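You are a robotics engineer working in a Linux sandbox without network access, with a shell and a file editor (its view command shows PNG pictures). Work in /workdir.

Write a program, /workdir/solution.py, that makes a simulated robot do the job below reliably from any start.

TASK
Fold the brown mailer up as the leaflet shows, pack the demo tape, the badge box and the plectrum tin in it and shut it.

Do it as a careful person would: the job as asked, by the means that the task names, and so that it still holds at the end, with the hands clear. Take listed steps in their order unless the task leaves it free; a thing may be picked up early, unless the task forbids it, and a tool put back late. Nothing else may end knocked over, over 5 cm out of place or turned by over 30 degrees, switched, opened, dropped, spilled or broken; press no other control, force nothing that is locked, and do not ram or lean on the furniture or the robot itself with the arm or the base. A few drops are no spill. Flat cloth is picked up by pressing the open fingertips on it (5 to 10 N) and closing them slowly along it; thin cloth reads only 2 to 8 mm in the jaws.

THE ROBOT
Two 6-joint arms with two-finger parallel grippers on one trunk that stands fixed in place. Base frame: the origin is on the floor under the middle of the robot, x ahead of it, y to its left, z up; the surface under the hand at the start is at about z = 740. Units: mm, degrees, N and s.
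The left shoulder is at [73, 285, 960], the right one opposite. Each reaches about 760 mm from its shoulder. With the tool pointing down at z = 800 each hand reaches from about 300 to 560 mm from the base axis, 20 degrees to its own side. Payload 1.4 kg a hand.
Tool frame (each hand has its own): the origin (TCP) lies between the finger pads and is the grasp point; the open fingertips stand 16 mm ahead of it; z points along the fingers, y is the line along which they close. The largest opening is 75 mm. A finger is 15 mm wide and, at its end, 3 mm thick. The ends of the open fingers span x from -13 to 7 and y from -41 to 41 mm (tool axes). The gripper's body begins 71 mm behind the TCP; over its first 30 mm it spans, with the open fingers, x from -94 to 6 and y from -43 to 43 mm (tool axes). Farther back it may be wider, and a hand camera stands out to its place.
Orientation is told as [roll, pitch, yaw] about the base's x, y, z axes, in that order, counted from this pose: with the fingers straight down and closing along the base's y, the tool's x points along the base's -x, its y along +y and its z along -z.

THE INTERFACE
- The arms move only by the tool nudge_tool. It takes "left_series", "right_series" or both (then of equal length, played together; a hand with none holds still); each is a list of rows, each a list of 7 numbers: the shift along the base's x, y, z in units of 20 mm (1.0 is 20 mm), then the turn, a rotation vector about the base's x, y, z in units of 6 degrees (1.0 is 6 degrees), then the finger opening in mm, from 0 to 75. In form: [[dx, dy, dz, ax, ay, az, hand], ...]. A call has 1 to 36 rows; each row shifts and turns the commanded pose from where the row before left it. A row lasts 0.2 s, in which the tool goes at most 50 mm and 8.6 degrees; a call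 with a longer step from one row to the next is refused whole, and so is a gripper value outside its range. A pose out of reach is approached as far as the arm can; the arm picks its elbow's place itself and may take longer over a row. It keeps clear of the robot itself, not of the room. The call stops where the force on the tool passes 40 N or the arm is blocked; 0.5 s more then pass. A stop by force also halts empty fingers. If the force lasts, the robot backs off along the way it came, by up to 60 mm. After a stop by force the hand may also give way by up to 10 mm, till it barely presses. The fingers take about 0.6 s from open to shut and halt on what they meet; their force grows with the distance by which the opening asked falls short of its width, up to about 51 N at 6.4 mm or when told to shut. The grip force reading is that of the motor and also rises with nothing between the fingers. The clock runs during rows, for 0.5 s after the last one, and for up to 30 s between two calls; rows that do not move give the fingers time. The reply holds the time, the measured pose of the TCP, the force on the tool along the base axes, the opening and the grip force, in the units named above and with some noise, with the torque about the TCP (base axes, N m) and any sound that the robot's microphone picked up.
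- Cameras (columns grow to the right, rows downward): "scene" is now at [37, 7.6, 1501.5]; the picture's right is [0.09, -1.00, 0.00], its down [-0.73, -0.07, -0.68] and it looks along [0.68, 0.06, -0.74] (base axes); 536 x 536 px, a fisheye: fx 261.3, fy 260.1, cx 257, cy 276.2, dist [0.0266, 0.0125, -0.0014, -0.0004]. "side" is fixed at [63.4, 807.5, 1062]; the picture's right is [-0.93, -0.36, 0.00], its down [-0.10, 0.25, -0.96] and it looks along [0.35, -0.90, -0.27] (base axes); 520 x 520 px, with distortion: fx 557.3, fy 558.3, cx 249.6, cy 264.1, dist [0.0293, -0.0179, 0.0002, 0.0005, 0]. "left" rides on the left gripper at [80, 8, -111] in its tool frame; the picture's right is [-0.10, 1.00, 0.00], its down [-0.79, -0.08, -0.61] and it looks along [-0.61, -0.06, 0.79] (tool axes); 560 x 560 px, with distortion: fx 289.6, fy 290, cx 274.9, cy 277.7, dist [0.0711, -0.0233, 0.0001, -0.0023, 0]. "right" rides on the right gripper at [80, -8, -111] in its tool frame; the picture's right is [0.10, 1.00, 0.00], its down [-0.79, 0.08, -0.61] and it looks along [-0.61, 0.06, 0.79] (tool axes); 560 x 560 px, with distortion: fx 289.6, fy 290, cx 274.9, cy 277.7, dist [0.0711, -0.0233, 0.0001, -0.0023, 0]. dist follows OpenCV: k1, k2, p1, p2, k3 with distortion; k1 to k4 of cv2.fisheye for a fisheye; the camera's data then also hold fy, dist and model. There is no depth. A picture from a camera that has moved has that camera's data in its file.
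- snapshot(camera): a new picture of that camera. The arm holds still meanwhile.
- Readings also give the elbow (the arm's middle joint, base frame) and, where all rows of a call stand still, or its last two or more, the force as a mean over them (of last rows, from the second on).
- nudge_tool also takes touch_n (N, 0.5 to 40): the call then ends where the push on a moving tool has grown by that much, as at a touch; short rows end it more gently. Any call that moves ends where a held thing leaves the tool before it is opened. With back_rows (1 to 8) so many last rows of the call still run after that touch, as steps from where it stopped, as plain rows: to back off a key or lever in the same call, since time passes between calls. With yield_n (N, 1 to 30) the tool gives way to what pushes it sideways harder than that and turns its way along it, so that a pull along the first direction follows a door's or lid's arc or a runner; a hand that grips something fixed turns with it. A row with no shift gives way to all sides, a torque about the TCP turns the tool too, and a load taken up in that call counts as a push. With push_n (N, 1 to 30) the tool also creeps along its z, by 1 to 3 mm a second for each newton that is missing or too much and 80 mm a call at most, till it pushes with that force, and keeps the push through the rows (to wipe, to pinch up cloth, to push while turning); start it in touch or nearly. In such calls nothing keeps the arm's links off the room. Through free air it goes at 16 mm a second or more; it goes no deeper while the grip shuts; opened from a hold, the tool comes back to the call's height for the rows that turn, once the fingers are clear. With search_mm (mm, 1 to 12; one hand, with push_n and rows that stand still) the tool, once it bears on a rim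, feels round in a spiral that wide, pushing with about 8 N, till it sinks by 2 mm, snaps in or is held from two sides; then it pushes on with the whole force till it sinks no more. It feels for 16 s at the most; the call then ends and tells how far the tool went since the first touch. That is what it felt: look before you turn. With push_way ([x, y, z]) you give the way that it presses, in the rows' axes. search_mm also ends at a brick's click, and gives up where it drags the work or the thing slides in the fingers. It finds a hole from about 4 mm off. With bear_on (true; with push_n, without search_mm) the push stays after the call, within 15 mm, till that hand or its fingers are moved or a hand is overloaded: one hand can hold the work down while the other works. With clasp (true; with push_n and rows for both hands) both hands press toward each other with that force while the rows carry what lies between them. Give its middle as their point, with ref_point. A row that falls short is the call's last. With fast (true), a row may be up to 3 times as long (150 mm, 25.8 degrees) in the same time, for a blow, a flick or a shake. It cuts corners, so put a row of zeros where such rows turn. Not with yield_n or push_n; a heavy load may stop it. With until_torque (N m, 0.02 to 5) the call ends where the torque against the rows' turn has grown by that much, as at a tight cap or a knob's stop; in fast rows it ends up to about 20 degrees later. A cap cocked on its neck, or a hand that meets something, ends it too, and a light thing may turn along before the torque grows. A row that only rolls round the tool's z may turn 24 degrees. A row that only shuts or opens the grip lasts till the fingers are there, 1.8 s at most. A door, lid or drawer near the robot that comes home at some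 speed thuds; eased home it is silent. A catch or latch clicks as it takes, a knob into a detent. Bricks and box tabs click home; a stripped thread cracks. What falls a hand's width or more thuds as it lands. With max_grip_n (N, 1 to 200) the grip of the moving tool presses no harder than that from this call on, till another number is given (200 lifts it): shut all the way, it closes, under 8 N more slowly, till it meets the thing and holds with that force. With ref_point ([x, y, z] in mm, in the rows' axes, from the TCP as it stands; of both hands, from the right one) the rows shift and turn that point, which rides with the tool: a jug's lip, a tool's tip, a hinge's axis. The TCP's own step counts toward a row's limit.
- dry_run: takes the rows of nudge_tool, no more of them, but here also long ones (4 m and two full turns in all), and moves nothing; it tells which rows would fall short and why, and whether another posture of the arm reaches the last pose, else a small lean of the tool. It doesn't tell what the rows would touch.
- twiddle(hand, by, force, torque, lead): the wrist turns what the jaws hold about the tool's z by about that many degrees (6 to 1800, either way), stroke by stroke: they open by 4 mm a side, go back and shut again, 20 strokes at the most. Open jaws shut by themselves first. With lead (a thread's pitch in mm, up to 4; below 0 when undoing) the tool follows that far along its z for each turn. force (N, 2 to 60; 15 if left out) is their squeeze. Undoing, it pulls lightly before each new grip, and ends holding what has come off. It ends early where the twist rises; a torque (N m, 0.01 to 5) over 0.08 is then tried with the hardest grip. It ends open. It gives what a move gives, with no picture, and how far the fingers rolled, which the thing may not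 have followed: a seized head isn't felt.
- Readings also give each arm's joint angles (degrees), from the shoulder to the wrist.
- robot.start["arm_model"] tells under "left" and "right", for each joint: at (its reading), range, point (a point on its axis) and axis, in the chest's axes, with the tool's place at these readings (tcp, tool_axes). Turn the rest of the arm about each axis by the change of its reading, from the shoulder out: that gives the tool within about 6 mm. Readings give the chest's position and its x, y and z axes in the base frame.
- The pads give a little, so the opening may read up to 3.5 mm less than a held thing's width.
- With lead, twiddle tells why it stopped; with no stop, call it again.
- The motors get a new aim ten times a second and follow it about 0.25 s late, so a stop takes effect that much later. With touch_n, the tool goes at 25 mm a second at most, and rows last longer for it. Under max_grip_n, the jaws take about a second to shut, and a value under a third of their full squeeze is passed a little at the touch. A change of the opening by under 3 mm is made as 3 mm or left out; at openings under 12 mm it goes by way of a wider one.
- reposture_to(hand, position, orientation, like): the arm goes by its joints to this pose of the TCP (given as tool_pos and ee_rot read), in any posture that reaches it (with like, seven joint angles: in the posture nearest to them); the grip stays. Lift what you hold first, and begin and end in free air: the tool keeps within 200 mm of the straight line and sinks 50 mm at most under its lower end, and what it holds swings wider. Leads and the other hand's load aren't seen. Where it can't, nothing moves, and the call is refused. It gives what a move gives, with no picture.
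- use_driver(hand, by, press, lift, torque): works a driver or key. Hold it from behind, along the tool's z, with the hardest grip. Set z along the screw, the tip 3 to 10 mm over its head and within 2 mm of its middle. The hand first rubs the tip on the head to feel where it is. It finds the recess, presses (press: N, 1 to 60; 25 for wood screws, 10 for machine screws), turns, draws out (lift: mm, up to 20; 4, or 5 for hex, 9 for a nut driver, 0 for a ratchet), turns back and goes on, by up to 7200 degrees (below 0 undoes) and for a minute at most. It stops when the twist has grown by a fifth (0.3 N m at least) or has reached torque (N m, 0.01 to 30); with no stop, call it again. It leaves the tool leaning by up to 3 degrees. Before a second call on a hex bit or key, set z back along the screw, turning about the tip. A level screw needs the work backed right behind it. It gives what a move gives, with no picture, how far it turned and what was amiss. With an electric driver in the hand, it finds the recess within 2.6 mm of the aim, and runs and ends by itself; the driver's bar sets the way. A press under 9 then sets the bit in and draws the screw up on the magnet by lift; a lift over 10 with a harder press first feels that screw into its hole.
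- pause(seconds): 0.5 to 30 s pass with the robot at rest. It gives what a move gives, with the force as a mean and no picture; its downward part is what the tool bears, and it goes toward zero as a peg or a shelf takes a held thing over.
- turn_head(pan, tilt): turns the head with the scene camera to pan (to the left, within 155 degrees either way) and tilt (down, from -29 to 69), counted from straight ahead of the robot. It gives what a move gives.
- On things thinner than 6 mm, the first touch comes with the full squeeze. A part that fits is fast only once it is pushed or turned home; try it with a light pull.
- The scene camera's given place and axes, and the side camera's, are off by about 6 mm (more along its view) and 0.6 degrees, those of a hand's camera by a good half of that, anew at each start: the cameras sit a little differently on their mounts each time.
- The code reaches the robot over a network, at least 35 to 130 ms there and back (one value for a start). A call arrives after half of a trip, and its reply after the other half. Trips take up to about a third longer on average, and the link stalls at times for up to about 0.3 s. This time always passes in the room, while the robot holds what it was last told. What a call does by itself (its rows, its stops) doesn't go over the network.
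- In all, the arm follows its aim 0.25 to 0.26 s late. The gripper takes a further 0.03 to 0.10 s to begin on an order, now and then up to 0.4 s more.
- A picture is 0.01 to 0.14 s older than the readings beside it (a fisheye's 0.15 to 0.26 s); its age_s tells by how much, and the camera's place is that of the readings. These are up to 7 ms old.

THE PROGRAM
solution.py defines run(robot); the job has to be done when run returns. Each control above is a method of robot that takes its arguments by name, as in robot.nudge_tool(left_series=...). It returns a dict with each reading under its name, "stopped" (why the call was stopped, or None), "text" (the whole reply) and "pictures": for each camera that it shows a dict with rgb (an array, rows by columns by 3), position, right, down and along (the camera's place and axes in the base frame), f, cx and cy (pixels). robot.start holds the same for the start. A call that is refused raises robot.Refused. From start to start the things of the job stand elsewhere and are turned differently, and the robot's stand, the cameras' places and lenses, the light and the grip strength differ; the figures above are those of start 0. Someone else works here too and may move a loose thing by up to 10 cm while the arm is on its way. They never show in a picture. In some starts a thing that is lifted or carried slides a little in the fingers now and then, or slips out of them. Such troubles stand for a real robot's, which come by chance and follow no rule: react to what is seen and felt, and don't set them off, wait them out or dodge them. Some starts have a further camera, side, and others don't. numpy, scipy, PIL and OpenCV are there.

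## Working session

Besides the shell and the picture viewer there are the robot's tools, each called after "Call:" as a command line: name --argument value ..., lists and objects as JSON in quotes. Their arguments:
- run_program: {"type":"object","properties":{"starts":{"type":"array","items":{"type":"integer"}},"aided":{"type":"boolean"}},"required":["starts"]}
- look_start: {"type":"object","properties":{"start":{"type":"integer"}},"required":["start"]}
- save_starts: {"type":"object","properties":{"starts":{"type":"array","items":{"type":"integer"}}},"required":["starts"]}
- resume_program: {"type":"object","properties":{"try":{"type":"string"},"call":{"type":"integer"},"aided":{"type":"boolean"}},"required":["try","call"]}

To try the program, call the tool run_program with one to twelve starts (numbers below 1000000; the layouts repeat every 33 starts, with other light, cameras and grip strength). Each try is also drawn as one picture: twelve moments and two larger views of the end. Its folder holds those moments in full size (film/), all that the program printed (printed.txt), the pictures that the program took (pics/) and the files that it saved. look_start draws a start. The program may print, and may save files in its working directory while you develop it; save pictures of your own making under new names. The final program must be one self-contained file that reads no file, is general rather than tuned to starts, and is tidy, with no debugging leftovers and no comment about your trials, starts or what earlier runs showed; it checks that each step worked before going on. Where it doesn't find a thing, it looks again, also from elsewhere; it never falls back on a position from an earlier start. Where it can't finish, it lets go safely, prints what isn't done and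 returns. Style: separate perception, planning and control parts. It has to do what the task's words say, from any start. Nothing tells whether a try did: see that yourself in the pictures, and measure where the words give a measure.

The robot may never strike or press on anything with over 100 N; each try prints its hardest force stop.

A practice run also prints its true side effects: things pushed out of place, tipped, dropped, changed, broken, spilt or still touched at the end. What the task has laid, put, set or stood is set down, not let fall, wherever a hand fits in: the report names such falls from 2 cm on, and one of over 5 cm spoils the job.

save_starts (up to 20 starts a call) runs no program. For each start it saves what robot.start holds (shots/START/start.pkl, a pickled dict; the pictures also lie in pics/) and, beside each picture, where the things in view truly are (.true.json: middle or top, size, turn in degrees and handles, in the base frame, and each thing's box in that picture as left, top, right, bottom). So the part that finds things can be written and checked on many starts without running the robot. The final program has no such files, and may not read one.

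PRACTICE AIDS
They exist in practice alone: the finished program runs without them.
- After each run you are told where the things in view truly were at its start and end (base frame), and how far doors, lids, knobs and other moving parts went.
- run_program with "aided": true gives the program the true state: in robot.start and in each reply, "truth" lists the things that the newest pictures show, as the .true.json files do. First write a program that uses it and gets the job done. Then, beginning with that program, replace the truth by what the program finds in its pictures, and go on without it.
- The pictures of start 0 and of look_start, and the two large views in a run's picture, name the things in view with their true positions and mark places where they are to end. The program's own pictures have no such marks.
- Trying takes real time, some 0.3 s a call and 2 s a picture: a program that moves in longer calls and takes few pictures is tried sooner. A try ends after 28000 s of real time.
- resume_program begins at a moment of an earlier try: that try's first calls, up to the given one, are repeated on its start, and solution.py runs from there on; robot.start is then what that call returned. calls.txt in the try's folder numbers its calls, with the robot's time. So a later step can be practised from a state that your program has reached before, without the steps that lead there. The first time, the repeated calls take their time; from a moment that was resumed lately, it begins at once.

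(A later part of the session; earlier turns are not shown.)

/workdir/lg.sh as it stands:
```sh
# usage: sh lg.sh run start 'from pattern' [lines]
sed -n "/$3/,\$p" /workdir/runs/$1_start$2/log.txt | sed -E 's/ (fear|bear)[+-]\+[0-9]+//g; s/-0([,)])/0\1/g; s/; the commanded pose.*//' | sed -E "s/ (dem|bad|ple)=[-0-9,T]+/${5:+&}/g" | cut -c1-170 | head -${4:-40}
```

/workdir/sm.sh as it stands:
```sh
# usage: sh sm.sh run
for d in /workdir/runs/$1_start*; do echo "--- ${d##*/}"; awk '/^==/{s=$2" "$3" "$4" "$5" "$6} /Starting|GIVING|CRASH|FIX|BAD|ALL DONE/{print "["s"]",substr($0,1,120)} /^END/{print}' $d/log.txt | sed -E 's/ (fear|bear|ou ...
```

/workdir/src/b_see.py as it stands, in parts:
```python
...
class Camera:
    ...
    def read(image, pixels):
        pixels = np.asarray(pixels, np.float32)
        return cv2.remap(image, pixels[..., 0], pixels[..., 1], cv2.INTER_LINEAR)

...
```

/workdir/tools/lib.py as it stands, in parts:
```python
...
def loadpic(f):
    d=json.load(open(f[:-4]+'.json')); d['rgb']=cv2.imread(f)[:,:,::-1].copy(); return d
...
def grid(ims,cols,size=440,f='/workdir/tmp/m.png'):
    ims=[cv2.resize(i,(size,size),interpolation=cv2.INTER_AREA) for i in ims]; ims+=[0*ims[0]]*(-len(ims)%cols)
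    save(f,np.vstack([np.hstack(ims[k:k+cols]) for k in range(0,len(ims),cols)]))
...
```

Call:
run_program --starts '[49,53,54,55,56,57,58,60]' --aided true

```text
start 49: the program ran to its end; ended at 777 s after 434 calls; force stops 1, the hardest at 40 N; side effects: none; picture: runs/104_start49/film.png
truly, at the start (base frame, mm): brown mailer middle [477.0, 11.0, 741.0], turned -143.0 degrees; demo tape middle [419.0, 324.0, 775.0], turned -64.0 degrees; brown mailer inside top [480.0, 7.0, 743.0], turned -143.0 degrees; badge box middle [328.0, -456.0, 749.0], turned -21.0 degrees; plectrum tin middle [347.0, -257.0, 748.0], turned 55.0 degrees; brown mailer right front ear middle [332.0, 16.0, 741.0], turned to -0.0 degrees (shut 90.0, open 0.0); brown mailer right inner wall middle [313.0, -114.0, 741.0], turned to 0.0 degrees (shut 90.0, open 0.0); brown mailer front wall middle [421.0, 85.0, 741.0], turned to 0.0 degrees (shut 90.0, open 0.0); brown mailer right wall top middle [344.0, -90.0, 741.0], turned to 0.0 degrees (shut 90.0, open 0.0); brown mailer right outer wall middle [376.0, -66.0, 741.0], turned to -0.0 degrees (shut 90.0, open 0.0); brown mailer right back ear middle [443.0, -130.0, 741.0], turned to 0.0 degrees (shut 90.0, open 0.0); brown mailer left front ear middle [512.0, 152.0, 741.0], turned to -0.0 degrees (shut 90.0, open 0.0); brown mailer right lid wing middle [503.0, -200.0, 741.0], turned to 0.0 degrees (shut 90.0, open 0.0); brown mailer back wall middle [534.0, -64.0, 741.0], turned to -0.0 degrees (shut 90.0, open 0.0); brown mailer left outer wall middle [579.0, 88.0, 741.0], turned to -0.0 degrees (shut 90.0, open 0.0); brown mailer left wall top middle [611.0, 112.0, 741.0], turned to 0.0 degrees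 (shut 90.0, open 0.0)
truly, at the end (base frame, mm): brown mailer middle [370.0, -12.0, 741.0], turned -90.0 degrees; demo tape middle [419.0, 552.0, 775.0], turned -45.0 degrees; brown mailer inside top [374.0, -12.0, 743.0], turned -90.0 degrees; badge box middle [328.0, -456.0, 749.0], turned -21.0 degrees; plectrum tin middle [427.0, -465.0, 748.0], turned 1.0 degrees; brown mailer right inner wall middle [372.0, -213.0, 763.0], turned to -0.4 degrees (shut 90.0, open 0.0); brown mailer right lid wing middle [468.0, -118.0, 852.0], turned to -1.1 degrees (shut 90.0, open 0.0); brown mailer right front ear middle [315.0, -125.0, 777.0], turned to 3.2 degrees (shut 90.0, open 0.0); brown mailer right wall top middle [371.0, -179.0, 743.0], turned to 30.5 degrees (shut 90.0, open 0.0); brown mailer left lid wing middle [467.0, 95.0, 852.0], turned to -1.1 degrees (shut 90.0, open 0.0); brown mailer left wall top middle [370.0, 76.0, 814.0], turned to 92.6 degrees (shut 90.0, open 0.0)
truly, parts that move: brown mailer right front ear turns from 90 (shut) to 0 (open) degrees: -0 at the start, -75.2 to 17 on the way, 3.2 at the end; brown mailer right inner wall turns from 90 (shut) to 0 (open) degrees: 0 at the start, -0.6 to 10.1 on the way, -0.4 at the end; brown mailer front wall turns from 90 (shut) to 0 (open) degrees: 0 at the start, 0 to 160.5 on the way, 88.1 at the end; brown mailer right wall top turns from 90 (shut) to 0 (open) degrees: 0 at the start, -0.5 to 31.1 on the way, 30.5 at the end; brown mailer right outer wall turns from 90 (shut) to 0 (open) degrees: -0 at the start, -0.3 to 2.9 on the way, 0.1 at the end; brown mailer right back ear turns from 90 (shut) to 0 (open) degrees: 0 at the start, -25.1 to 152.3 on the way, 87.1 at the end; brown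 mailer left front ear turns from 90 (shut) to 0 (open) degrees: -0 at the start, -75.2 to 152.5 on the way, 89.5 at the end; brown mailer right lid wing turns from 90 (shut) to 0 (open) degrees: 0 at the start, -2.1 to 2 on the way, -1.1 at the end

start 53: the program ran to its end; ended at 924 s after 467 calls; force stops 0; side effects: none; picture: runs/104_start53/film.png
truly, at the start (base frame, mm): brown mailer middle [483.0, -103.0, 741.0], turned 92.0 degrees; demo tape middle [487.0, 357.0, 775.0], turned -109.0 degrees; brown mailer inside top [479.0, -103.0, 743.0], turned 92.0 degrees; badge box middle [274.0, -334.0, 749.0], turned -122.0 degrees; plectrum tin middle [373.0, -411.0, 748.0], turned -139.0 degrees; brown mailer left lid wing middle [303.0, -217.0, 741.0], turned to 0.0 degrees (shut 90.0, open 0.0); brown mailer right lid wing middle [295.0, -4.0, 741.0], turned to 0.0 degrees (shut 90.0, open 0.0); brown mailer right back ear middle [387.0, 6.0, 741.0], turned to 0.0 degrees (shut 90.0, open 0.0); brown mailer left back ear middle [396.0, -219.0, 741.0], turned to 0.0 degrees (shut 90.0, open 0.0); brown mailer lid middle [298.0, -110.0, 741.0], turned to -0.0 degrees (shut 90.0, open 0.0); brown mailer right wall top middle [476.0, 64.0, 741.0], turned to 0.0 degrees (shut 90.0, open 0.0); brown mailer right inner wall middle [475.0, 103.0, 741.0], turned to 0.0 degrees (shut 90.0, open 0.0); brown mailer right outer wall middle [478.0, 24.0, 741.0], turned to -0.0 degrees (shut 90.0, open 0.0); brown mailer tuck flap middle [211.0, -114.0, 741.0], turned to -0.0 degrees (shut 90.0, open 0.0); brown mailer back wall middle [390.0, -107.0, 741.0], turned to -0.0 degrees (shut 90.0, open 0.0); brown mailer left outer wall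 middle [488.0, -230.0, 741.0], turned to -0.0 degrees (shut 90.0, open 0.0)
truly, at the end (base frame, mm): brown mailer middle [422.0, -1.0, 741.0], turned -90.0 degrees; demo tape middle [452.0, 1.0, 778.0], turned -90.0 degrees; brown mailer inside top [426.0, -1.0, 743.0], turned -90.0 degrees; badge box middle [406.0, -33.0, 752.0], turned -180.0 degrees; plectrum tin middle [409.0, 27.0, 751.0], turned -179.0 degrees; brown mailer right wall top middle [423.0, -89.0, 815.0], turned to 88.3 degrees (shut 90.0, open 0.0); brown mailer left wall top middle [422.0, 87.0, 814.0], turned to 91.0 degrees (shut 90.0, open 0.0)
truly, parts that move: brown mailer left lid wing turns from 90 (shut) to 0 (open) degrees: 0 at the start, -1.5 to 172 on the way, 99.5 at the end; brown mailer right lid wing turns from 90 (shut) to 0 (open) degrees: 0 at the start, -2 to 172 on the way, 99.3 at the end; brown mailer right back ear turns from 90 (shut) to 0 (open) degrees: 0 at the start, -25.2 to 152.3 on the way, 89.5 at the end; brown mailer left back ear turns from 90 (shut) to 0 (open) degrees: 0 at the start, -9.6 to 151.2 on the way, 89.9 at the end; brown mailer lid turns from 90 (shut) to 0 (open) degrees: -0 at the start, -92.5 to 89.3 on the way, 89.1 at the end; brown mailer right wall top turns from 90 (shut) to 0 (open) degrees: 0 at the start, -0.5 to 99.4 on the way, 88.3 at the end; brown mailer right inner wall turns from 90 (shut) to 0 (open) degrees: 0 at the start, -0.1 to 110.7 on the way, 91.2 at the end; brown mailer right outer wall turns from 90 (shut) to 0 (open) degrees: -0 at the start, -2.1 to 90.3 on the way, 89.6 at the end

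start 54: the program ran to its end; ended at 894 s after 468 calls; force stops 1, the hardest at 40 N; side effects: none; picture: runs/104_start54/film.png
truly, at the start (base frame, mm): brown mailer middle [340.0, 2.0, 741.0], turned -103.0 degrees; demo tape middle [452.0, 256.0, 775.0], turned -68.0 degrees; brown mailer inside top [344.0, 1.0, 743.0], turned -103.0 degrees; badge box middle [449.0, -215.0, 749.0], turned -70.0 degrees; plectrum tin middle [525.0, -346.0, 748.0], turned -16.0 degrees; brown mailer left front ear middle [276.0, 132.0, 741.0], turned to -0.0 degrees (shut 90.0, open 0.0); brown mailer left outer wall middle [369.0, 126.0, 741.0], turned to -0.0 degrees (shut 90.0, open 0.0); brown mailer left wall top middle [378.0, 165.0, 741.0], turned to 0.0 degrees (shut 90.0, open 0.0); brown mailer left inner wall middle [387.0, 203.0, 741.0], turned to 0.0 degrees (shut 90.0, open 0.0); brown mailer front wall middle [250.0, 23.0, 741.0], turned to -0.0 degrees (shut 90.0, open 0.0); brown mailer left back ear middle [455.0, 91.0, 741.0], turned to 0.0 degrees (shut 90.0, open 0.0); brown mailer back wall middle [431.0, -19.0, 741.0], turned to -0.0 degrees (shut 90.0, open 0.0); brown mailer right front ear middle [226.0, -87.0, 741.0], turned to -0.0 degrees (shut 90.0, open 0.0); brown mailer left lid wing middle [543.0, 65.0, 741.0], turned to 0.0 degrees (shut 90.0, open 0.0); brown mailer right outer wall middle [312.0, -122.0, 741.0], turned to -0.0 degrees (shut 90.0, open 0.0); brown mailer lid middle [520.0, -39.0, 741.0], turned to -0.0 degrees (shut 90.0, open 0.0)
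truly, at the end (base frame, mm): brown mailer middle [427.0, 1.0, 741.0], turned -90.0 degrees; demo tape middle [458.0, 2.0, 778.0], turned -90.0 degrees; brown mailer inside top [431.0, 1.0, 743.0], turned -90.0 degrees; badge box middle [413.0, -30.0, 752.0], turned 0.0 degrees; plectrum tin middle [413.0, 30.0, 751.0], turned 0.0 degrees; brown mailer left wall top middle [427.0, 89.0, 815.0], turned to 89.0 degrees (shut 90.0, open 0.0); brown mailer right wall top middle [428.0, -86.0, 815.0], turned to 87.8 degrees (shut 90.0, open 0.0)
truly, parts that move: brown mailer left front ear turns from 90 (shut) to 0 (open) degrees: -0 at the start, -62.5 to 151.6 on the way, 89.5 at the end; brown mailer left outer wall turns from 90 (shut) to 0 (open) degrees: -0 at the start, -0.6 to 90.3 on the way, 89.6 at the end; brown mailer left wall top turns from 90 (shut) to 0 (open) degrees: 0 at the start, -0.4 to 99.2 on the way, 89 at the end; brown mailer left inner wall turns from 90 (shut) to 0 (open) degrees: 0 at the start, 0 to 106.1 on the way, 90.5 at the end; brown mailer front wall turns from 90 (shut) to 0 (open) degrees: -0 at the start, -0 to 156.6 on the way, 89.4 at the end; brown mailer left back ear turns from 90 (shut) to 0 (open) degrees: 0 at the start, -10.9 to 151.9 on the way, 89.5 at the end; brown mailer back wall turns from 90 (shut) to 0 (open) degrees: -0 at the start, -0 to 148.5 on the way, 90.5 at the end; brown mailer right front ear turns from 90 (shut) to 0 (open) degrees: -0 at the start, -62.5 to 152 on the way, 89.5 at the end

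start 55: the program ran to its end; ended at 881 s after 453 calls; force stops 0; side effects: none; picture: runs/104_start55/film.png
truly, at the start (base frame, mm): brown mailer middle [387.0, -36.0, 741.0], turned -126.0 degrees; demo tape middle [404.0, 284.0, 775.0], turned -107.0 degrees; brown mailer inside top [390.0, -39.0, 743.0], turned -126.0 degrees; badge box middle [303.0, -313.0, 749.0], turned -133.0 degrees; plectrum tin middle [455.0, -330.0, 748.0], turned 22.0 degrees; brown mailer right back ear middle [394.0, -181.0, 741.0], turned to 0.0 degrees (shut 90.0, open 0.0); brown mailer right lid wing middle [472.0, -231.0, 741.0], turned to 0.0 degrees (shut 90.0, open 0.0); brown mailer right wall top middle [288.0, -171.0, 741.0], turned to 0.0 degrees (shut 90.0, open 0.0); brown mailer right inner wall middle [265.0, -203.0, 741.0], turned to 0.0 degrees (shut 90.0, open 0.0); brown mailer right outer wall middle [311.0, -139.0, 741.0], turned to -0.0 degrees (shut 90.0, open 0.0); brown mailer back wall middle [462.0, -91.0, 741.0], turned to -0.0 degrees (shut 90.0, open 0.0); brown mailer lid middle [536.0, -145.0, 741.0], turned to -0.0 degrees (shut 90.0, open 0.0); brown mailer right front ear middle [246.0, -73.0, 741.0], turned to -0.0 degrees (shut 90.0, open 0.0); brown mailer tuck flap middle [606.0, -197.0, 741.0], turned to -0.0 degrees (shut 90.0, open 0.0); brown mailer front wall middle [312.0, 18.0, 741.0], turned to -0.0 degrees (shut 90.0, open 0.0); brown mailer left lid wing middle [598.0, -58.0, 741.0], turned to 0.0 degrees (shut 90.0, open 0.0)
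truly, at the end (base frame, mm): brown mailer middle [417.0, 5.0, 741.0], turned -90.0 degrees; demo tape middle [446.0, 0.0, 778.0], turned -89.0 degrees; brown mailer inside top [421.0, 5.0, 743.0], turned -90.0 degrees; badge box middle [403.0, -26.0, 752.0], turned -180.0 degrees; plectrum tin middle [402.0, 34.0, 751.0], turned 0.0 degrees; brown mailer left wall top middle [416.0, 92.0, 815.0], turned to 90.2 degrees (shut 90.0, open 0.0); brown mailer right wall top middle [418.0, -83.0, 815.0], turned to 89.0 degrees (shut 90.0, open 0.0)
truly, parts that move: brown mailer right back ear turns from 90 (shut) to 0 (open) degrees: 0 at the start, -27.1 to 151.3 on the way, 89.5 at the end; brown mailer right lid wing turns from 90 (shut) to 0 (open) degrees: 0 at the start, -1.7 to 172 on the way, 98.1 at the end; brown mailer right wall top turns from 90 (shut) to 0 (open) degrees: 0 at the start, -0.4 to 99.2 on the way, 89 at the end; brown mailer right inner wall turns from 90 (shut) to 0 (open) degrees: 0 at the start, -0.1 to 107.7 on the way, 90.4 at the end; brown mailer right outer wall turns from 90 (shut) to 0 (open) degrees: -0 at the start, -0.7 to 90.3 on the way, 89.6 at the end; brown mailer back wall turns from 90 (shut) to 0 (open) degrees: -0 at the start, -0 to 147.9 on the way, 90.2 at the end; brown mailer lid turns from 90 (shut) to 0 (open) degrees: -0 at the start, -93.3 to 89.5 on the way, 89.3 at the end; brown mailer right front ear turns from 90 (shut) to 0 (open) degrees: -0 at the start, -72.5 to 153 on the way, 89.5 at the end

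start 56: the program ran to its end; ended at 907 s after 454 calls; force stops 0; side effects: none; picture: runs/104_start56/film.png
truly, at the start (base frame, mm): brown mailer middle [392.0, 71.0, 741.0], turned -122.0 degrees; demo tape middle [460.0, 353.0, 775.0], turned -105.0 degrees; brown mailer inside top [395.0, 69.0, 743.0], turned -122.0 degrees; badge box middle [294.0, -349.0, 749.0], turned -82.0 degrees; plectrum tin middle [237.0, -252.0, 748.0], turned -140.0 degrees; brown mailer right inner wall middle [282.0, -104.0, 741.0], turned to 0.0 degrees (shut 90.0, open 0.0); brown mailer right back ear middle [410.0, -73.0, 741.0], turned to 0.0 degrees (shut 90.0, open 0.0); brown mailer right wall top middle [303.0, -71.0, 741.0], turned to 0.0 degrees (shut 90.0, open 0.0); brown mailer right outer wall middle [324.0, -37.0, 741.0], turned to -0.0 degrees (shut 90.0, open 0.0); brown mailer front wall middle [313.0, 120.0, 741.0], turned to 0.0 degrees (shut 90.0, open 0.0); brown mailer right lid wing middle [491.0, -117.0, 741.0], turned to 0.0 degrees (shut 90.0, open 0.0); brown mailer left front ear middle [374.0, 215.0, 741.0], turned to -0.0 degrees (shut 90.0, open 0.0); brown mailer right front ear middle [254.0, 24.0, 741.0], turned to -0.0 degrees (shut 90.0, open 0.0); brown mailer left outer wall middle [459.0, 179.0, 741.0], turned to -0.0 degrees (shut 90.0, open 0.0); brown mailer back wall middle [471.0, 22.0, 741.0], turned to -0.0 degrees (shut 90.0, open 0.0); brown mailer left wall top middle [480.0, 213.0, 741.0], turned to 0.0 degrees (shut 90.0, open 0.0)
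truly, at the end (base frame, mm): brown mailer middle [421.0, 10.0, 741.0], turned -90.0 degrees; demo tape middle [451.0, 8.0, 778.0], turned -90.0 degrees; brown mailer inside top [425.0, 10.0, 743.0], turned -90.0 degrees; badge box middle [406.0, -22.0, 752.0], turned 0.0 degrees; plectrum tin middle [407.0, 40.0, 751.0], turned 179.0 degrees; brown mailer left wall top middle [420.0, 98.0, 815.0], turned to 88.0 degrees (shut 90.0, open 0.0); brown mailer right wall top middle [422.0, -77.0, 815.0], turned to 89.4 degrees (shut 90.0, open 0.0)
truly, parts that move: brown mailer right inner wall turns from 90 (shut) to 0 (open) degrees: 0 at the start, -0.1 to 106.2 on the way, 90.1 at the end; brown mailer right back ear turns from 90 (shut) to 0 (open) degrees: 0 at the start, -26.4 to 151.2 on the way, 89.5 at the end; brown mailer right wall top turns from 90 (shut) to 0 (open) degrees: 0 at the start, -0.5 to 99.6 on the way, 89.4 at the end; brown mailer right outer wall turns from 90 (shut) to 0 (open) degrees: -0 at the start, -0.7 to 90.3 on the way, 89.6 at the end; brown mailer front wall turns from 90 (shut) to 0 (open) degrees: 0 at the start, 0 to 158.8 on the way, 89.4 at the end; brown mailer right lid wing turns from 90 (shut) to 0 (open) degrees: 0 at the start, -1.6 to 172 on the way, 98.6 at the end; brown mailer left front ear turns from 90 (shut) to 0 (open) degrees: -0 at the start, -70 to 152.6 on the way, 89.5 at the end; brown mailer right front ear turns from 90 (shut) to 0 (open) degrees: -0 at the start, -70 to 152.6 on the way, 89.5 at the end

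start 57: the program ran to its end; ended at 944 s after 480 calls; force stops 1, the hardest at 40 N; side effects: none; picture: runs/104_start57/film.png
truly, at the start (base frame, mm): brown mailer middle [375.0, -11.0, 741.0], turned -93.0 degrees; demo tape middle [527.0, 198.0, 775.0], turned -108.0 degrees; brown mailer inside top [379.0, -11.0, 743.0], turned -93.0 degrees; badge box middle [365.0, -383.0, 749.0], turned 19.0 degrees; plectrum tin middle [608.0, -230.0, 748.0], turned 92.0 degrees; brown mailer right inner wall middle [363.0, -217.0, 741.0], turned to 0.0 degrees (shut 90.0, open 0.0); brown mailer left front ear middle [290.0, 107.0, 741.0], turned to -0.0 degrees (shut 90.0, open 0.0); brown mailer front wall middle [282.0, -5.0, 741.0], turned to -0.0 degrees (shut 90.0, open 0.0); brown mailer right wall top middle [365.0, -178.0, 741.0], turned to 0.0 degrees (shut 90.0, open 0.0); brown mailer right outer wall middle [368.0, -138.0, 741.0], turned to -0.0 degrees (shut 90.0, open 0.0); brown mailer right front ear middle [277.0, -118.0, 741.0], turned to -0.0 degrees (shut 90.0, open 0.0); brown mailer left outer wall middle [382.0, 116.0, 741.0], turned to -0.0 degrees (shut 90.0, open 0.0); brown mailer left wall top middle [385.0, 156.0, 741.0], turned to 0.0 degrees (shut 90.0, open 0.0); brown mailer right back ear middle [460.0, -129.0, 741.0], turned to 0.0 degrees (shut 90.0, open 0.0); brown mailer left inner wall middle [387.0, 195.0, 741.0], turned to 0.0 degrees (shut 90.0, open 0.0); brown mailer left back ear middle [473.0, 96.0, 741.0], turned to 0.0 degrees (shut 90.0, open 0.0)
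truly, at the end (base frame, mm): brown mailer middle [418.0, -6.0, 741.0], turned -90.0 degrees; demo tape middle [448.0, -5.0, 778.0], turned -89.0 degrees; brown mailer inside top [422.0, -6.0, 743.0], turned -90.0 degrees; badge box middle [404.0, -39.0, 752.0], turned 0.0 degrees; plectrum tin middle [403.0, 19.0, 751.0], turned 0.0 degrees; brown mailer right wall top middle [419.0, -94.0, 815.0], turned to 88.1 degrees (shut 90.0, open 0.0); brown mailer left wall top middle [418.0, 82.0, 815.0], turned to 89.9 degrees (shut 90.0, open 0.0)
truly, parts that move: brown mailer right inner wall turns from 90 (shut) to 0 (open) degrees: 0 at the start, 0 to 111.3 on the way, 91.3 at the end; brown mailer left front ear turns from 90 (shut) to 0 (open) degrees: -0 at the start, -71.8 to 152.8 on the way, 89.5 at the end; brown mailer front wall turns from 90 (shut) to 0 (open) degrees: -0 at the start, -0 to 159.4 on the way, 89.3 at the end; brown mailer right wall top turns from 90 (shut) to 0 (open) degrees: 0 at the start, -0.5 to 98.6 on the way, 88.1 at the end; brown mailer right outer wall turns from 90 (shut) to 0 (open) degrees: -0 at the start, -1.5 to 90.3 on the way, 89.6 at the end; brown mailer right front ear turns from 90 (shut) to 0 (open) degrees: -0 at the start, -71.8 to 152.7 on the way, 89.5 at the end; brown mailer left outer wall turns from 90 (shut) to 0 (open) degrees: -0 at the start, -3 to 90.3 on the way, 89.6 at the end; brown mailer left wall top turns from 90 (shut) to 0 (open) degrees: 0 at the start, -0.5 to 99.2 on the way, 89.9 at the end

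start 58: the program ran to its end; ended at 951 s after 511 calls; force stops 0; side effects: none; picture: runs/104_start58/film.png
truly, at the start (base frame, mm): brown mailer middle [440.0, 27.0, 741.0], turned -48.0 degrees; demo tape middle [471.0, 370.0, 775.0], turned -91.0 degrees; brown mailer inside top [443.0, 29.0, 743.0], turned -48.0 degrees; badge box middle [550.0, -248.0, 749.0], turned -151.0 degrees; plectrum tin middle [439.0, -346.0, 748.0], turned 109.0 degrees; brown mailer left outer wall middle [355.0, 122.0, 741.0], turned to -0.0 degrees (shut 90.0, open 0.0); brown mailer left wall top middle [329.0, 152.0, 741.0], turned to 0.0 degrees (shut 90.0, open 0.0); brown mailer left front ear middle [297.0, 50.0, 741.0], turned to -0.0 degrees (shut 90.0, open 0.0); brown mailer left inner wall middle [303.0, 181.0, 741.0], turned to 0.0 degrees (shut 90.0, open 0.0); brown mailer left back ear middle [434.0, 172.0, 741.0], turned to 0.0 degrees (shut 90.0, open 0.0); brown mailer front wall middle [371.0, -35.0, 741.0], turned to 0.0 degrees (shut 90.0, open 0.0); brown mailer back wall middle [510.0, 89.0, 741.0], turned to -0.0 degrees (shut 90.0, open 0.0); brown mailer left lid wing middle [507.0, 229.0, 741.0], turned to 0.0 degrees (shut 90.0, open 0.0); brown mailer right front ear middle [446.0, -118.0, 741.0], turned to -0.0 degrees (shut 90.0, open 0.0); brown mailer lid middle [578.0, 149.0, 741.0], turned to -0.0 degrees (shut 90.0, open 0.0); brown mailer right outer wall middle [525.0, -69.0, 741.0], turned to -0.0 degrees (shut 90.0, open 0.0)
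truly, at the end (base frame, mm): brown mailer middle [421.0, 2.0, 741.0], turned -90.0 degrees; demo tape middle [450.0, 2.0, 778.0], turned -90.0 degrees; brown mailer inside top [425.0, 2.0, 743.0], turned -90.0 degrees; badge box middle [408.0, -29.0, 752.0], turned 180.0 degrees; plectrum tin middle [409.0, 30.0, 751.0], turned -179.0 degrees; brown mailer left wall top middle [421.0, 90.0, 814.0], turned to 91.1 degrees (shut 90.0, open 0.0); brown mailer right wall top middle [421.0, -85.0, 815.0], turned to 89.0 degrees (shut 90.0, open 0.0)
truly, parts that move: brown mailer left outer wall turns from 90 (shut) to 0 (open) degrees: -0 at the start, -1.2 to 90.4 on the way, 89.6 at the end; brown mailer left wall top turns from 90 (shut) to 0 (open) degrees: 0 at the start, -0.5 to 99.2 on the way, 91.1 at the end; brown mailer left front ear turns from 90 (shut) to 0 (open) degrees: -0 at the start, -71.2 to 152.4 on the way, 89.5 at the end; brown mailer left inner wall turns from 90 (shut) to 0 (open) degrees: 0 at the start, -0.1 to 112.3 on the way, 88.4 at the end; brown mailer left back ear turns from 90 (shut) to 0 (open) degrees: 0 at the start, -27.8 to 151.3 on the way, 89.5 at the end; brown mailer front wall turns from 90 (shut) to 0 (open) degrees: 0 at the start, 0 to 159.2 on the way, 89.3 at the end; brown mailer back wall turns from 90 (shut) to 0 (open) degrees: -0 at the start, -0.1 to 148.1 on the way, 91 at the end; brown mailer left lid wing turns from 90 (shut) to 0 (open) degrees: 0 at the start, -1.6 to 161 on the way, 92.4 at the end

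start 60: the program ran to its end; ended at 890 s after 455 calls; force stops 1, the hardest at 40 N; side effects: none; picture: runs/104_start60/film.png
truly, at the start (base frame, mm): brown mailer middle [381.0, -121.0, 741.0], turned -113.0 degrees; demo tape middle [394.0, 293.0, 775.0], turned -104.0 degrees; brown mailer inside top [385.0, -122.0, 743.0], turned -113.0 degrees; badge box middle [386.0, -531.0, 749.0], turned 6.0 degrees; plectrum tin middle [445.0, -375.0, 748.0], turned 95.0 degrees; brown mailer right inner wall middle [300.0, -310.0, 741.0], turned to 0.0 degrees (shut 90.0, open 0.0); brown mailer right wall top middle [315.0, -274.0, 741.0], turned to 0.0 degrees (shut 90.0, open 0.0); brown mailer left front ear middle [341.0, 19.0, 741.0], turned to -0.0 degrees (shut 90.0, open 0.0); brown mailer right outer wall middle [331.0, -238.0, 741.0], turned to -0.0 degrees (shut 90.0, open 0.0); brown mailer front wall middle [296.0, -84.0, 741.0], turned to -0.0 degrees (shut 90.0, open 0.0); brown mailer right back ear middle [421.0, -260.0, 741.0], turned to 0.0 degrees (shut 90.0, open 0.0); brown mailer right front ear middle [252.0, -188.0, 741.0], turned to -0.0 degrees (shut 90.0, open 0.0); brown mailer left outer wall middle [431.0, -3.0, 741.0], turned to -0.0 degrees (shut 90.0, open 0.0); brown mailer left wall top middle [447.0, 33.0, 741.0], turned to 0.0 degrees (shut 90.0, open 0.0); brown mailer left inner wall middle [462.0, 69.0, 741.0], turned to 0.0 degrees (shut 90.0, open 0.0); brown mailer right lid wing middle [508.0, -291.0, 741.0], turned to 0.0 degrees (shut 90.0, open 0.0)
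truly, at the end (base frame, mm): brown mailer middle [416.0, 3.0, 741.0], turned -89.0 degrees; demo tape middle [447.0, 1.0, 778.0], turned -88.0 degrees; brown mailer inside top [420.0, 3.0, 743.0], turned -89.0 degrees; badge box middle [404.0, -29.0, 752.0], turned 1.0 degrees; plectrum tin middle [402.0, 29.0, 751.0], turned -179.0 degrees; brown mailer right wall top middle [418.0, -85.0, 815.0], turned to 88.6 degrees (shut 90.0, open 0.0); brown mailer left wall top middle [414.0, 91.0, 815.0], turned to 88.5 degrees (shut 90.0, open 0.0)
truly, parts that move: brown mailer right inner wall turns from 90 (shut) to 0 (open) degrees: 0 at the start, -0.2 to 110.4 on the way, 90.8 at the end; brown mailer right wall top turns from 90 (shut) to 0 (open) degrees: 0 at the start, -0.5 to 99.5 on the way, 88.6 at the end; brown mailer left front ear turns from 90 (shut) to 0 (open) degrees: -0 at the start, -71.5 to 152.1 on the way, 89.5 at the end; brown mailer right outer wall turns from 90 (shut) to 0 (open) degrees: -0 at the start, -0.8 to 90.3 on the way, 89.6 at the end; brown mailer front wall turns from 90 (shut) to 0 (open) degrees: -0 at the start, -0 to 159.3 on the way, 89.3 at the end; brown mailer right back ear turns from 90 (shut) to 0 (open) degrees: 0 at the start, -26.3 to 151.7 on the way, 89.5 at the end; brown mailer right front ear turns from 90 (shut) to 0 (open) degrees: -0 at the start, -71.5 to 152.5 on the way, 89.5 at the end; brown mailer left outer wall turns from 90 (shut) to 0 (open) degrees: -0 at the start, -1.2 to 90.3 on the way, 89.6 at the end
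```

```bash
cd /workdir; sh sm.sh 104 | cut -c1-170; grep -h "passed its" runs/104*/log.txt | grep -v Starting | cut -c1-210;  sh lg.sh 104 49 'turn the right' 60 | cut -c1-200; grep -n "^class EarFold" -A42 src/c_plan.py
```

```text
--- 104_start49
[163 turn the right ears] Starting over: stopped in row 7 (left hand): the force on the tool passed its limit at 40 N (the readings are from after
[163 turn the right ears] 195 SURVEY 839/892=0.94 0.4s d (-1,0,-1) fear++86 bear+-1 BAD 
[163 turn the right ears] 210 SURVEY 855/907=0.94 0.3s d (-0,0,-1) fear++85 bear++2 BAD 
[262 roll the right wall] GIVING UP roll the right wall it did not work in 4 attempts
END front=88 back=89 lid=-46 fear+=3 bear+=87 top+=30 wing+=-1 top-=93 inner-=87 wing-=-1 @=370,-12,-90 dem=419,552,775,-45 bad=328,-456,749,-21 ple=427,-465,748,1 sim 77
--- 104_start53
[440 shut the lid sim] ALL DONE
END front=89 back=90 lid=89 flap=91 top+=88 inner+=91 wing+=99 top-=91 inner-=88 wing-=100 @=422,-1,-90 dem=452,1,778,-90 bad=406,-33,752,-180 ple=409,27,751,-179 sim 924
--- 104_start54
[108 fold the front wall] Starting over: stopped in row 5 (left hand): the force on the tool passed its limit at 40 N (the readings are from after
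[441 shut the lid sim] ALL DONE
END front=89 back=90 lid=89 flap=90 top+=88 inner+=92 wing+=99 top-=89 inner-=90 wing-=92 @=427,1,-90 dem=458,2,778,-90 bad=413,-30,752,0 ple=413,30,751,0 sim 894 real 14
--- 104_start55
[148 fold the back wall] 157 GLANCE 132/228=0.58 0.2s d (8,0,-0) back-7 BAD 
[426 shut the lid sim] ALL DONE
END front=90 back=90 lid=89 flap=90 top+=89 inner+=90 wing+=98 top-=90 inner-=89 wing-=91 @=417,5,-90 dem=446,0,778,-89 bad=403,-26,752,-180 ple=402,34,751,0 sim 880 real
--- 104_start56
[427 shut the lid sim] ALL DONE
END front=89 back=90 lid=89 flap=90 top+=89 inner+=90 wing+=99 top-=88 inner-=91 wing-=99 @=421,10,-90 dem=451,8,778,-90 bad=406,-22,752,0 ple=407,40,751,179 sim 906 real
--- 104_start57
[60 make room for it] Starting over: stopped in row 6 (right hand): the held thing left the tool
[122 fold the front wall] Starting over: stopped in row 6 (left hand): the force on the tool passed its limit at 40 N (the readings are from after
[453 shut the lid sim] ALL DONE
END front=89 back=90 lid=89 flap=91 top+=88 inner+=91 wing+=94 top-=90 inner-=90 wing-=98 @=418,-6,-90 dem=448,-5,778,-89 bad=404,-39,752,0 ple=403,19,751,0 sim 944 real 
--- 104_start58
[484 shut the lid sim] ALL DONE
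END front=89 back=91 lid=89 flap=91 top+=89 inner+=90 wing+=97 top-=91 inner-=88 wing-=92 @=421,2,-90 dem=450,2,778,-90 bad=408,-29,752,180 ple=409,30,751,-179 sim 951 re
--- 104_start60
[95 fold the front wall] Starting over: stopped in row 6 (left hand): the force on the tool passed its limit at 40 N (the readings are from after
[150 fold the back wall] 159 GLANCE 130/223=0.58 0.2s d (9,0,-1) back-8 BAD 
[428 shut the lid sim] ALL DONE
END front=89 back=91 lid=89 flap=91 top+=89 inner+=91 wing+=98 top-=88 inner-=91 wing-=99 @=416,3,-89 dem=447,1,778,-88 bad=404,-29,752,1 ple=402,29,751,-179 sim 890 real
187 take r(121,-49,47) F(-0,-0,0) e(4,-5,-2) r(-1,-1,0) w2.1 front=89 fear+=17 @=363,5,-91  <stopped in row 7 (left hand): the force on the tool passed its limit at 40 N (the readings are from after the >
111 shove l(-255,57,-2) F(-1,0,0) e(6,-9,-3) r(-1,-1,-1) w0.0 r(1,262,2) F(3,-2,1) e(-9,8,1) r(1,2,-0) w0.0 @=325,28,-122  <stopped in row 5 (left hand): the force on the tool passed its limit at 40 N (the read
125 shove l(-245,71,-0) F(0,0,1) e(1,-2,-2) r(0,-0,-0) w0.0 r(3,171,1) F(1,-2,1) e(-4,6,-1) r(0,2,-1) w0.0 @=340,36,-117  <stopped in row 6 (left hand): the force on the tool passed its limit at 40 N (the readi
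98 shove l(-253,15,-0) F(1,-0,-0) e(4,0,-2) r(-1,1,-0) w0.0 r(-2,228,2) F(-1,1,0) e(-5,11,1) r(1,2,-1) w0.0 @=350,1,-132  <stopped in row 6 (left hand): the force on the tool passed its limit at 40 N (the readi
== 163 turn the right ears in sim 267 real 406
164 drag r(267,427,359) F(0,1,1) e(1,0,1) r(0,0,0) w50.2 top-=1 
165 pinch l(-22,-59,46) F(0,0,1) e(1,-1,-2) r(0,0,0) w49.8  
166 pinch l(-22,-59,47) F(-1,0,0) e(1,-1,-1) r(0,0,0) w2.5  
167 track l(-23,-60,47) F(0,2,0) e(-2,2,0) r(0,0,0) w2.5 front=86 back=72 lid=-48 inner-=1 @=393,54,-124 T1 
168 let_go l(-22,-64,107) F(0,0,0) e(-1,1,0) r(0,0,0) w50.2 @=393,54,-124 
172 SURVEY 744/851=0.87 0.2s d (-1,0,0)  
173 drag r(409,194,360) F(-1,0,0) e(0,-2,1) r(0,0,0) w50.2  
174 pinch l(23,-61,46) F(-1,0,1) e(-1,-1,-2) r(0,0,0) w50.2  
175 pinch l(23,-60,46) F(0,0,0) e(-1,-1,-2) r(0,0,0) w2.3 @=392,54,-124 
176 track l(23,-59,47) F(-2,-1,0) e(-2,1,-1) r(0,0,0) w2.3 back=70 @=368,6,-90 
177 let_go l(23,-63,107) F(-1,-1,-1) e(-2,0,-1) r(0,0,0) w50.5  
181 SURVEY 841/907=0.93 0.2s d (0,0,0)  
182 attempt l(-201,-22,3) F(-1,0,4) e(-1,-2,2) r(0,0,0) w0.0 top-=0 inner-=0 
183 attempt l(-202,-22,2) F(-1,-1,17) e(-2,-2,0) r(0,0,0) w0.0  
185 GLANCE 556/594=0.94 0.1s d (0,2,0)  
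186 approach r(111,-82,49) F(0,0,0) e(1,-2,-2) r(0,0,0) w40.1  
187 take r(121,-49,47) F(0,0,0) e(4,-5,-2) r(-1,-1,0) w2.1 front=89 fear+=17 @=363,5,-91  <stopped in row 7 (left hand): the force on the tool passed its limit at 40 N (t
Starting over: stopped in row 7 (left hand): the force on the tool passed its limit at 40 N (the readings are from after the stop)
188 back_out l(-212,-27,63) F(0,0,-1) e(0,-1,0) r(0,0,0) w0.0  
189 back_out r(132,-47,106) F(0,0,-1) e(1,-1,0) r(0,0,0) w27.0 fear+=4 
195 SURVEY 839/892=0.94 0.4s d (-1,0,-1) bear+-1 BAD 
196 attempt l(-201,-20,3) F(-1,0,3) e(-1,-1,2) r(0,0,0) w0.0  
197 attempt l(-203,-21,2) F(0,0,16) e(-2,-2,0) r(0,1,0) w0.0  
199 GLANCE 541/579=0.93 0.1s d (0,2,-1)  
200 approach r(120,78,45) F(0,1,1) e(1,-1,-1) r(0,0,0) w40.1 back=62 wing+=-2 
201 take r(120,45,49) F(0,2,1) e(1,3,1) r(1,0,0) w1.9 bear+=16 @=366,5,-90 
202 fold r(57,39,49) F(2,-2,0) e(-1,3,0) r(1,0,0) w1.9 back=91 lid=-46 bear+=152 wing+=-1 top-=-1 inner-=1 
204 ease r(83,20,49) F(0,1,0) e(-1,2,0) r(0,0,-1) w1.9 bear+=96 top-=0 
205 leave r(85,19,116) F(-1,-1,-1) e(1,0,-2) r(0,0,0) w29.8 back=77 bear+=87 
206 lift_off l(-202,-18,109) F(0,0,-2) e(-1,0,0) r(0,0,0) w0.0 inner-=0 
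210 SURVEY 855/907=0.94 0.3s d (0,0,-1) BAD 
== 210 turn the left ears in sim 367 real 549
211 attempt r(199,-24,2) F(1,0,3) e(0,-1,1) r(0,0,0) w0.0  
212 attempt r(202,-24,1) F(-1,2,14) e(2,-1,-1) r(0,-1,0) w0.0  
214 GLANCE 560/581=0.96 0.1s d (0,0,0)  
215 approach l(-113,-78,50) F(0,1,1) e(-1,-1,-1) r(0,0,0) w40.1 fear-=-39 
216 take l(-122,-45,47) F(0,-1,0) e(-3,-4,-2) r(-1,1,0) w2.1 front=90 fear-=16 @=361,6,-89 
217 fold l(-58,-41,48) F(1,1,0) e(0,-4,-1) r(-1,0,1) w2.1 front=89 back=76 outer+=1 fear-=152 @=362,6,-89 T1 
219 ease l(-84,-22,48) F(0,3,0) e(-1,-3,-1) r(-1,0,0) w2.1 outer+=0 fear-=97 @=362,6,-89 
220 leave l(-84,-20,118) F(-1,0,-1) e(0,-1,-1) r(0,0,0) w30.0 fear-=87 
221 approach l(-116,80,47) F(0,0,0) e(0,0,-1) r(0,0,0) w40.1 back=59 wing-=-2 
222 take l(-119,49,52) F(-2,1,3) e(-1,-2,4) r(0,0,0) w2.1 back=89 bear-=14 wing-=-1 @=364,5,-90 
223 fold l(-61,42,54) F(-3,-2,3) e(-3,-2,5) r(0,0,0) w1.9 back=90 bear-=152 
225 ease l(-86,26,52) F(0,0,4) e(-2,-1,4) r(0,0,1) w1.9 fear+=3 bear-=95 
226 leave l(-85,27,118) F(-1,-1,0) e(-1,0,0) r(0,0,0) w29.8 back=77 bear-=87 
227 lift_off r(199,-21,108) F(0,0,0) e(0,0,-1) r(0,0,0) w0.0  
231 SURVEY 888/914=0.97 0.3s d (0,1,0)  
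== 231 roll the left wall sim 425 real 643
232 drag l(-400,-40,361) F(0,1,0) e(0,-2,2) r(0,0,0) w29.8  
233 pinch r(-25,-57,47) F(1,1,0) e(-1,-1,-1) r(0,0,0) w50.0  
234 pinch r(-25,-57,47) F(0,0,0) e(0,0,-1) r(0,0,0) w2.5 front=90 back=76 @=364,6,-89 
235 track r(-24,-59,48) F(2,-2,1) e(1,-4,0) r(-1,0,0) w2.5 front=86 back=75 @=379,5,-89 T1 
236 let_go r(-26,-60,106) F(0,0,-2) e(0,-2,-1) r(0,0,0) w50.2 back=74 @=379,5,-89 
240 SURVEY 883/908=0.97 0.2s d (0,0,0)  
241 pinch r(87,40,54) F(0,0,0) e(0,-1,-1) r(0,0,0) w40.3  
242 pinch r(87,40,54) F(0,-1,1) e(-1,-1,-1) r(0,0,0) w2.1 bear+=89 
243 approach r(96,26,53) F(-2,1,2) e(-1,4,4) r(1,0,1) w2.1 l(-269,-44,79) F(0,0,0) e(1,-2,-1) r(0,0,0) w0.0 front=85 back=89 fear+=4 bear+=84 outer+=3 top+=4 inner+=1 @=3
244 scoop l(-212,-39,14) F(-2,0,0) e(0,-1,0) r(0,0,0) w0.0 outer-=1 
245 set_down r(91,23,46) F(2,0,11) e(1,-1,-4) r(0,0,-1) w2.1 back=90 bear+=85 outer+=1 top+=1 outer-=11 top-=6 inner-=6 @=391,9,-94 T1 
386:class EarFold:
387-    """A hand takes an ear by its faces, from above, and turns it in; the other holds the far side flap down."""
388-
389-    def __init__(self, mailer, wall, side):
390-        self.mailer, self.wall, self.side, self.ear = mailer, wall, side, (wall + ' ear', side)
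391-        self.hold = pressing(Way(mailer.at('base', -200 * side, -20, CARD / 2),
392-                                 tool_axes(mailer.way('base', -0.2 * side, -0.1, 1), vec(-1, 0, 0))), 18)
393-        self.toward_wall, self.lean, upright = {'front': (-1, 10, 88), 'back': (1, 22, 90)}[wall]
394-        now = mailer.angles[self.ear]
395-        grip = self.held(max(now, 15), upright)
396-        around = Way(self.held(now, mailer.angles[wall], 108).p, grip.R)
397-        self.approach = [around.but(70 * UP, opening=40), around.but(step=15)]
398-        self.take = [grip.but(rows=4), grip.but(opening=16, rows=2), grip.but(opening=0, rows=2)]
399-        self.fold = [self.held(angle, upright).but(rows=1) for angle in np.linspace(max(now, 15), 152, 21)[1:]]
400-        self.ease = [self.held(angle, upright).but(rows=1) for angle in np.linspace(152, 95, 9)[1:]]
401-        self.leave = [self.ease[-1].but(opening=30, rows=3), self.ease[-1].but(70 * UP, rows=None)]
402-
403-    def held(self, angle, wall_angle, y=105):
404-        c, n = cos_sin(self.lean)
405-        s, t = self.side, self.toward_wall
406-        shape = self.mailer.bent({self.ear: angle, self.wall: wall_angle})
407-        return Way(*shape.pinch(self.ear, (120 * s, y * t), (s * n, t * c), (s * t, 0)))
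408-
409-
410-def side_tool(mailer, side, outward, frontward):
411-    """Orientation for work on a side wall: leaning out and toward the front, the camera toward the front."""
412-    front = mailer.way('base', 0, -1)
413-    upright = leaning(frontward, front, mailer.way('base', 0, 0, 1))
414-    return tool_axes(leaning(outward, mailer.way('base', side, 0), upright), front)
415-
416-
417-class SideFold:
418-    """One hand tips the mailer by its far side so that the other gets under a side flap.
419-
420-    That hand rolls the flap over the ears, takes the doubled wall between its fingers and pushes its tabs home.
421-    A tight grip brings them over their slots, but they only go in once it has eased.
422-    The first hand keeps the back wall just short of upright: leaning in, it would bar the flap's way.
423-    """
424-
425-    def __init__(self, mailer, side):
426-        self.mailer, self.side = mailer, side
427-        self.anchor = self.far_side(mailer)
428-        upright = mailer.bent({'back': 88})
```

```bash
cd /workdir; ls runs/104_start49/pics | grep -E "^(19[3-5]|22[89]|23[01])_.*png"; python3 - <<'E'
exec(open("/workdir/tools/lib.py").read())
fs=[sorted(glob.glob(f'runs/104_start49/pics/{n}_*.png'))[0] for n in (193,194,195,229,230,231)]
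ims=[]
for f in fs:
    im=loadpic(f)['rgb']
    if 'scene' in f: im=im[170:350,170:350]
    else: im=im[60:460,80:480]
    ims.append(np.clip(im*1.3,0,255).astype(np.uint8))
grid(ims,3,440)
E
```

```text
229_scene.png
230_right.pngTraceback (most recent call last):
  File "<stdin>", line 2, in <module>
IndexError: list index out of range
```

View /workdir/tmp/m.png

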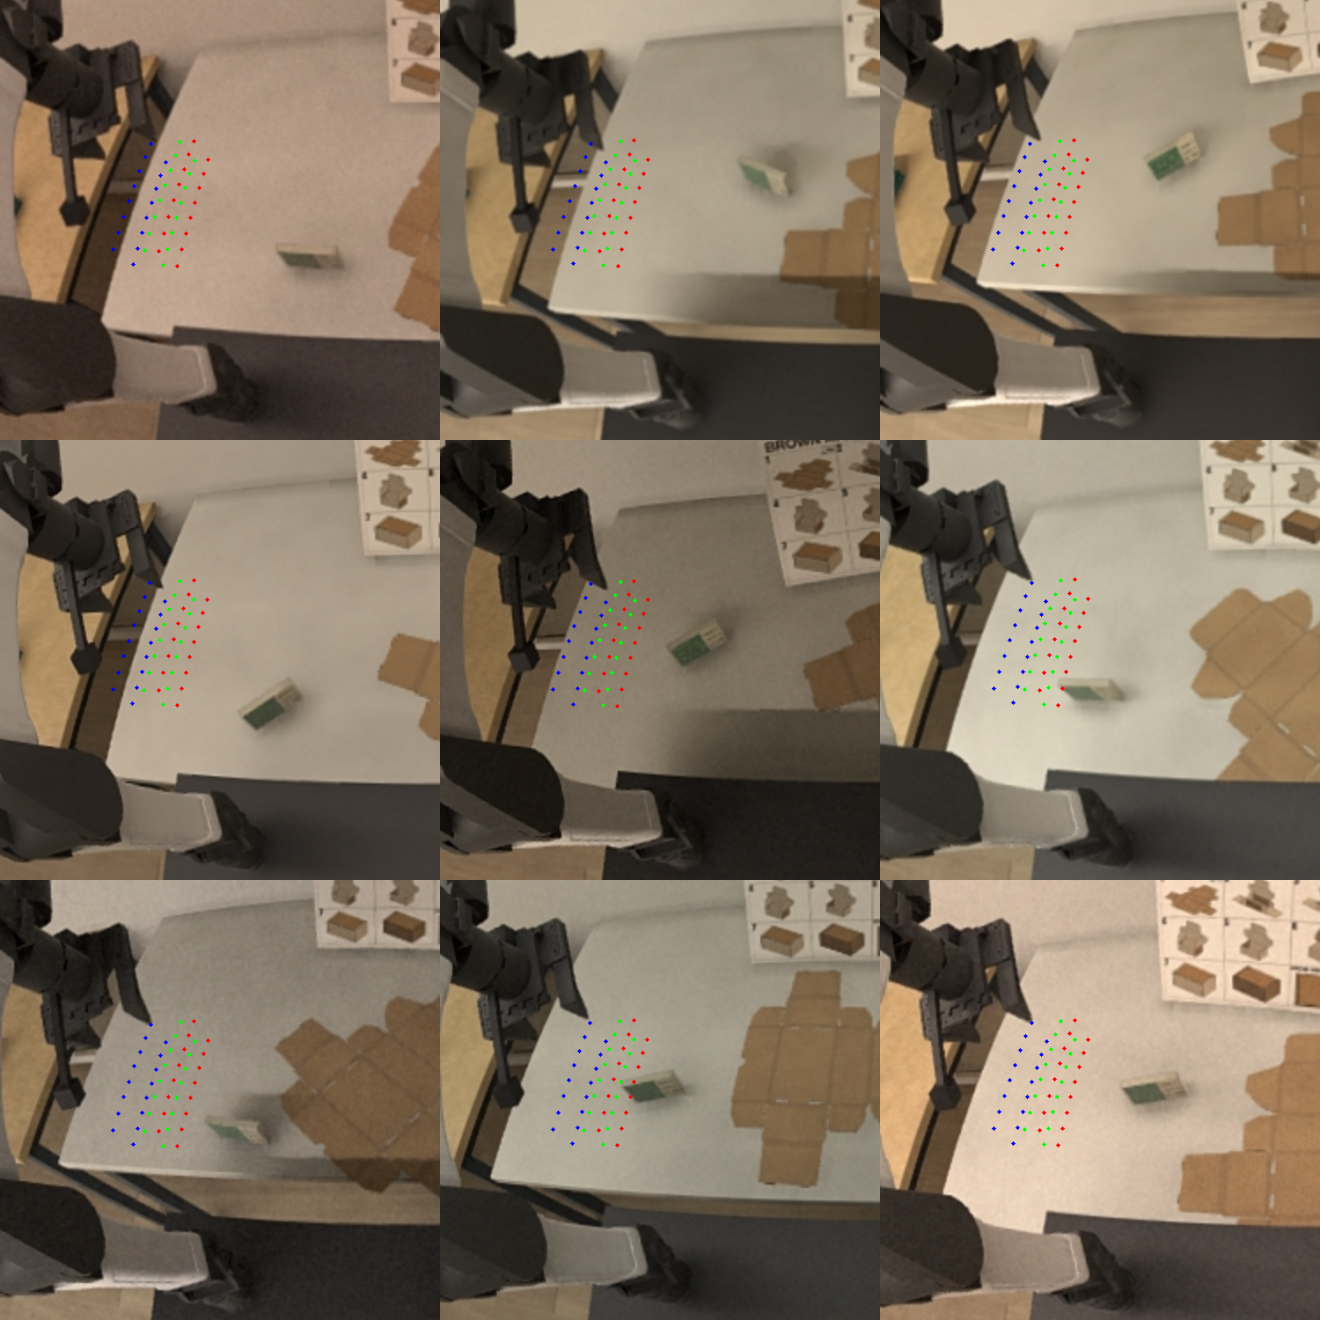

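```bash
cd /workdir; ls runs/104_start49/pics | grep png | tr '\n' ' '; ls tools; cat tools/items.py; du -sh runs; df -h /workdir | tail -1
```

```text
000_left.png 000_right.png 000_scene.png 000_side.png 003_scene.png 005_left.png 008_left.png 010_left.png 012_left.png 015_left.png 017_left.png 019_left.png 022_left.png 024_left.png 027_left.png 030_left.png 032_left.png 034_left.png 038_right.png 041_right.png 043_right.png 045_right.png 048_right.png 050_right.png 052_right.png 055_right.png 057_right.png 060_right.png 062_right.png 064_right.png 067_right.png 071_scene.png 073_scene.png 075_scene.png 077_scene.png 080_left.png 082_left.png 094_scene.png 096_right.png 098_right.png 110_scene.png 112_scene.png 113_left.png 114_right.png 124_scene.png 125_left.png 126_right.png 133_scene.png 134_left.png 135_right.png 140_scene.png 141_right.png 142_left.png 159_scene.png 160_left.png 161_right.png 170_scene.png 171_left.png 189_scene.png 190_left.png 191_right.png 199_scene.png 200_left.png 201_right.png 209_scene.png 210_left.png 211_right.png 214_scene.png 215_right.png 224_scene.png 225_left.png 226_right.png 229_scene.png 230_right.png 240_scene.png 241_left.png 242_right.png 245_scene.png 246_left.png 263_scene.png 264_left.png 265_right.png 272_scene.png 273_left.png 274_right.png 280_scene.png 281_right.png 295_scene.png 296_left.png 297_right.png 304_scene.png 305_left.png 306_right.png 312_scene.png 313_left.png 343_scene.png 344_left.png 345_right.png 351_scene.png 352_left.png 382_scene.png 383_left.png 384_right.png 391_scene.png 392_left.png 393_right.png 399_scene.png 400_left.png 430_scene.png 431_left.png 432_right.png 438_scene.png 439_left.png 469_scene.png 470_left.png 471_right.png 473_scene.png chk.py
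common.py
fake.py
items.py
items2.py
kin0.py
lib.py
marg.py
mc.py
mont.py
ortho.py
rolls.py
sub.py
summ.py
sweep.py
sweep2.py
exec(open('/workdir/tools/lib.py').read())
def cam_of(run,meta):
    snaps=[int(l.split()[0]) for l in open(f'/workdir/runs/{run}/calls.txt') if 'snapshot' in l]
    fs=sorted((f for f in glob.glob(f'/workdir/runs/{run}/pics/*.png') if '/000_' not in f),key=lambda f:int(f.split('/')[-1].split('_')[0]))
    f=fs[::-1][snaps[::-1].index(meta['n'])]; assert meta['name'] in f
    c=Camera(loadpic(f),meta['tint']).posed(meta['pos'],meta['R']); c.hide(meta['balls']); return c
if __name__=='__main__':
    run=sys.argv[1]; ims=[]
    for L in pickle.load(open(f'/workdir/runs/{run}/looks.pkl','rb')):
        if L['kind']=='item' and L['cams'][0]['n'] in map(int,sys.argv[2:]):
            c=cam_of(run,L['cams'][0]); im=np.clip(c.rgb*(200/np.percentile(c.bright,95)),0,255).astype(np.uint8)
            for b in colour_blobs(c,L['name']): cv2.polylines(im,[np.int32(b)],True,(255,0,255),1)
            print(find_item(c,L['name'],L['near']),L['truth'] and L['truth']['centre']); ims.append(im)
    grid(ims,min(len(ims),3),500)
5.5G	runs
/dev/vda        252G  7.1G   75G   9% /
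```

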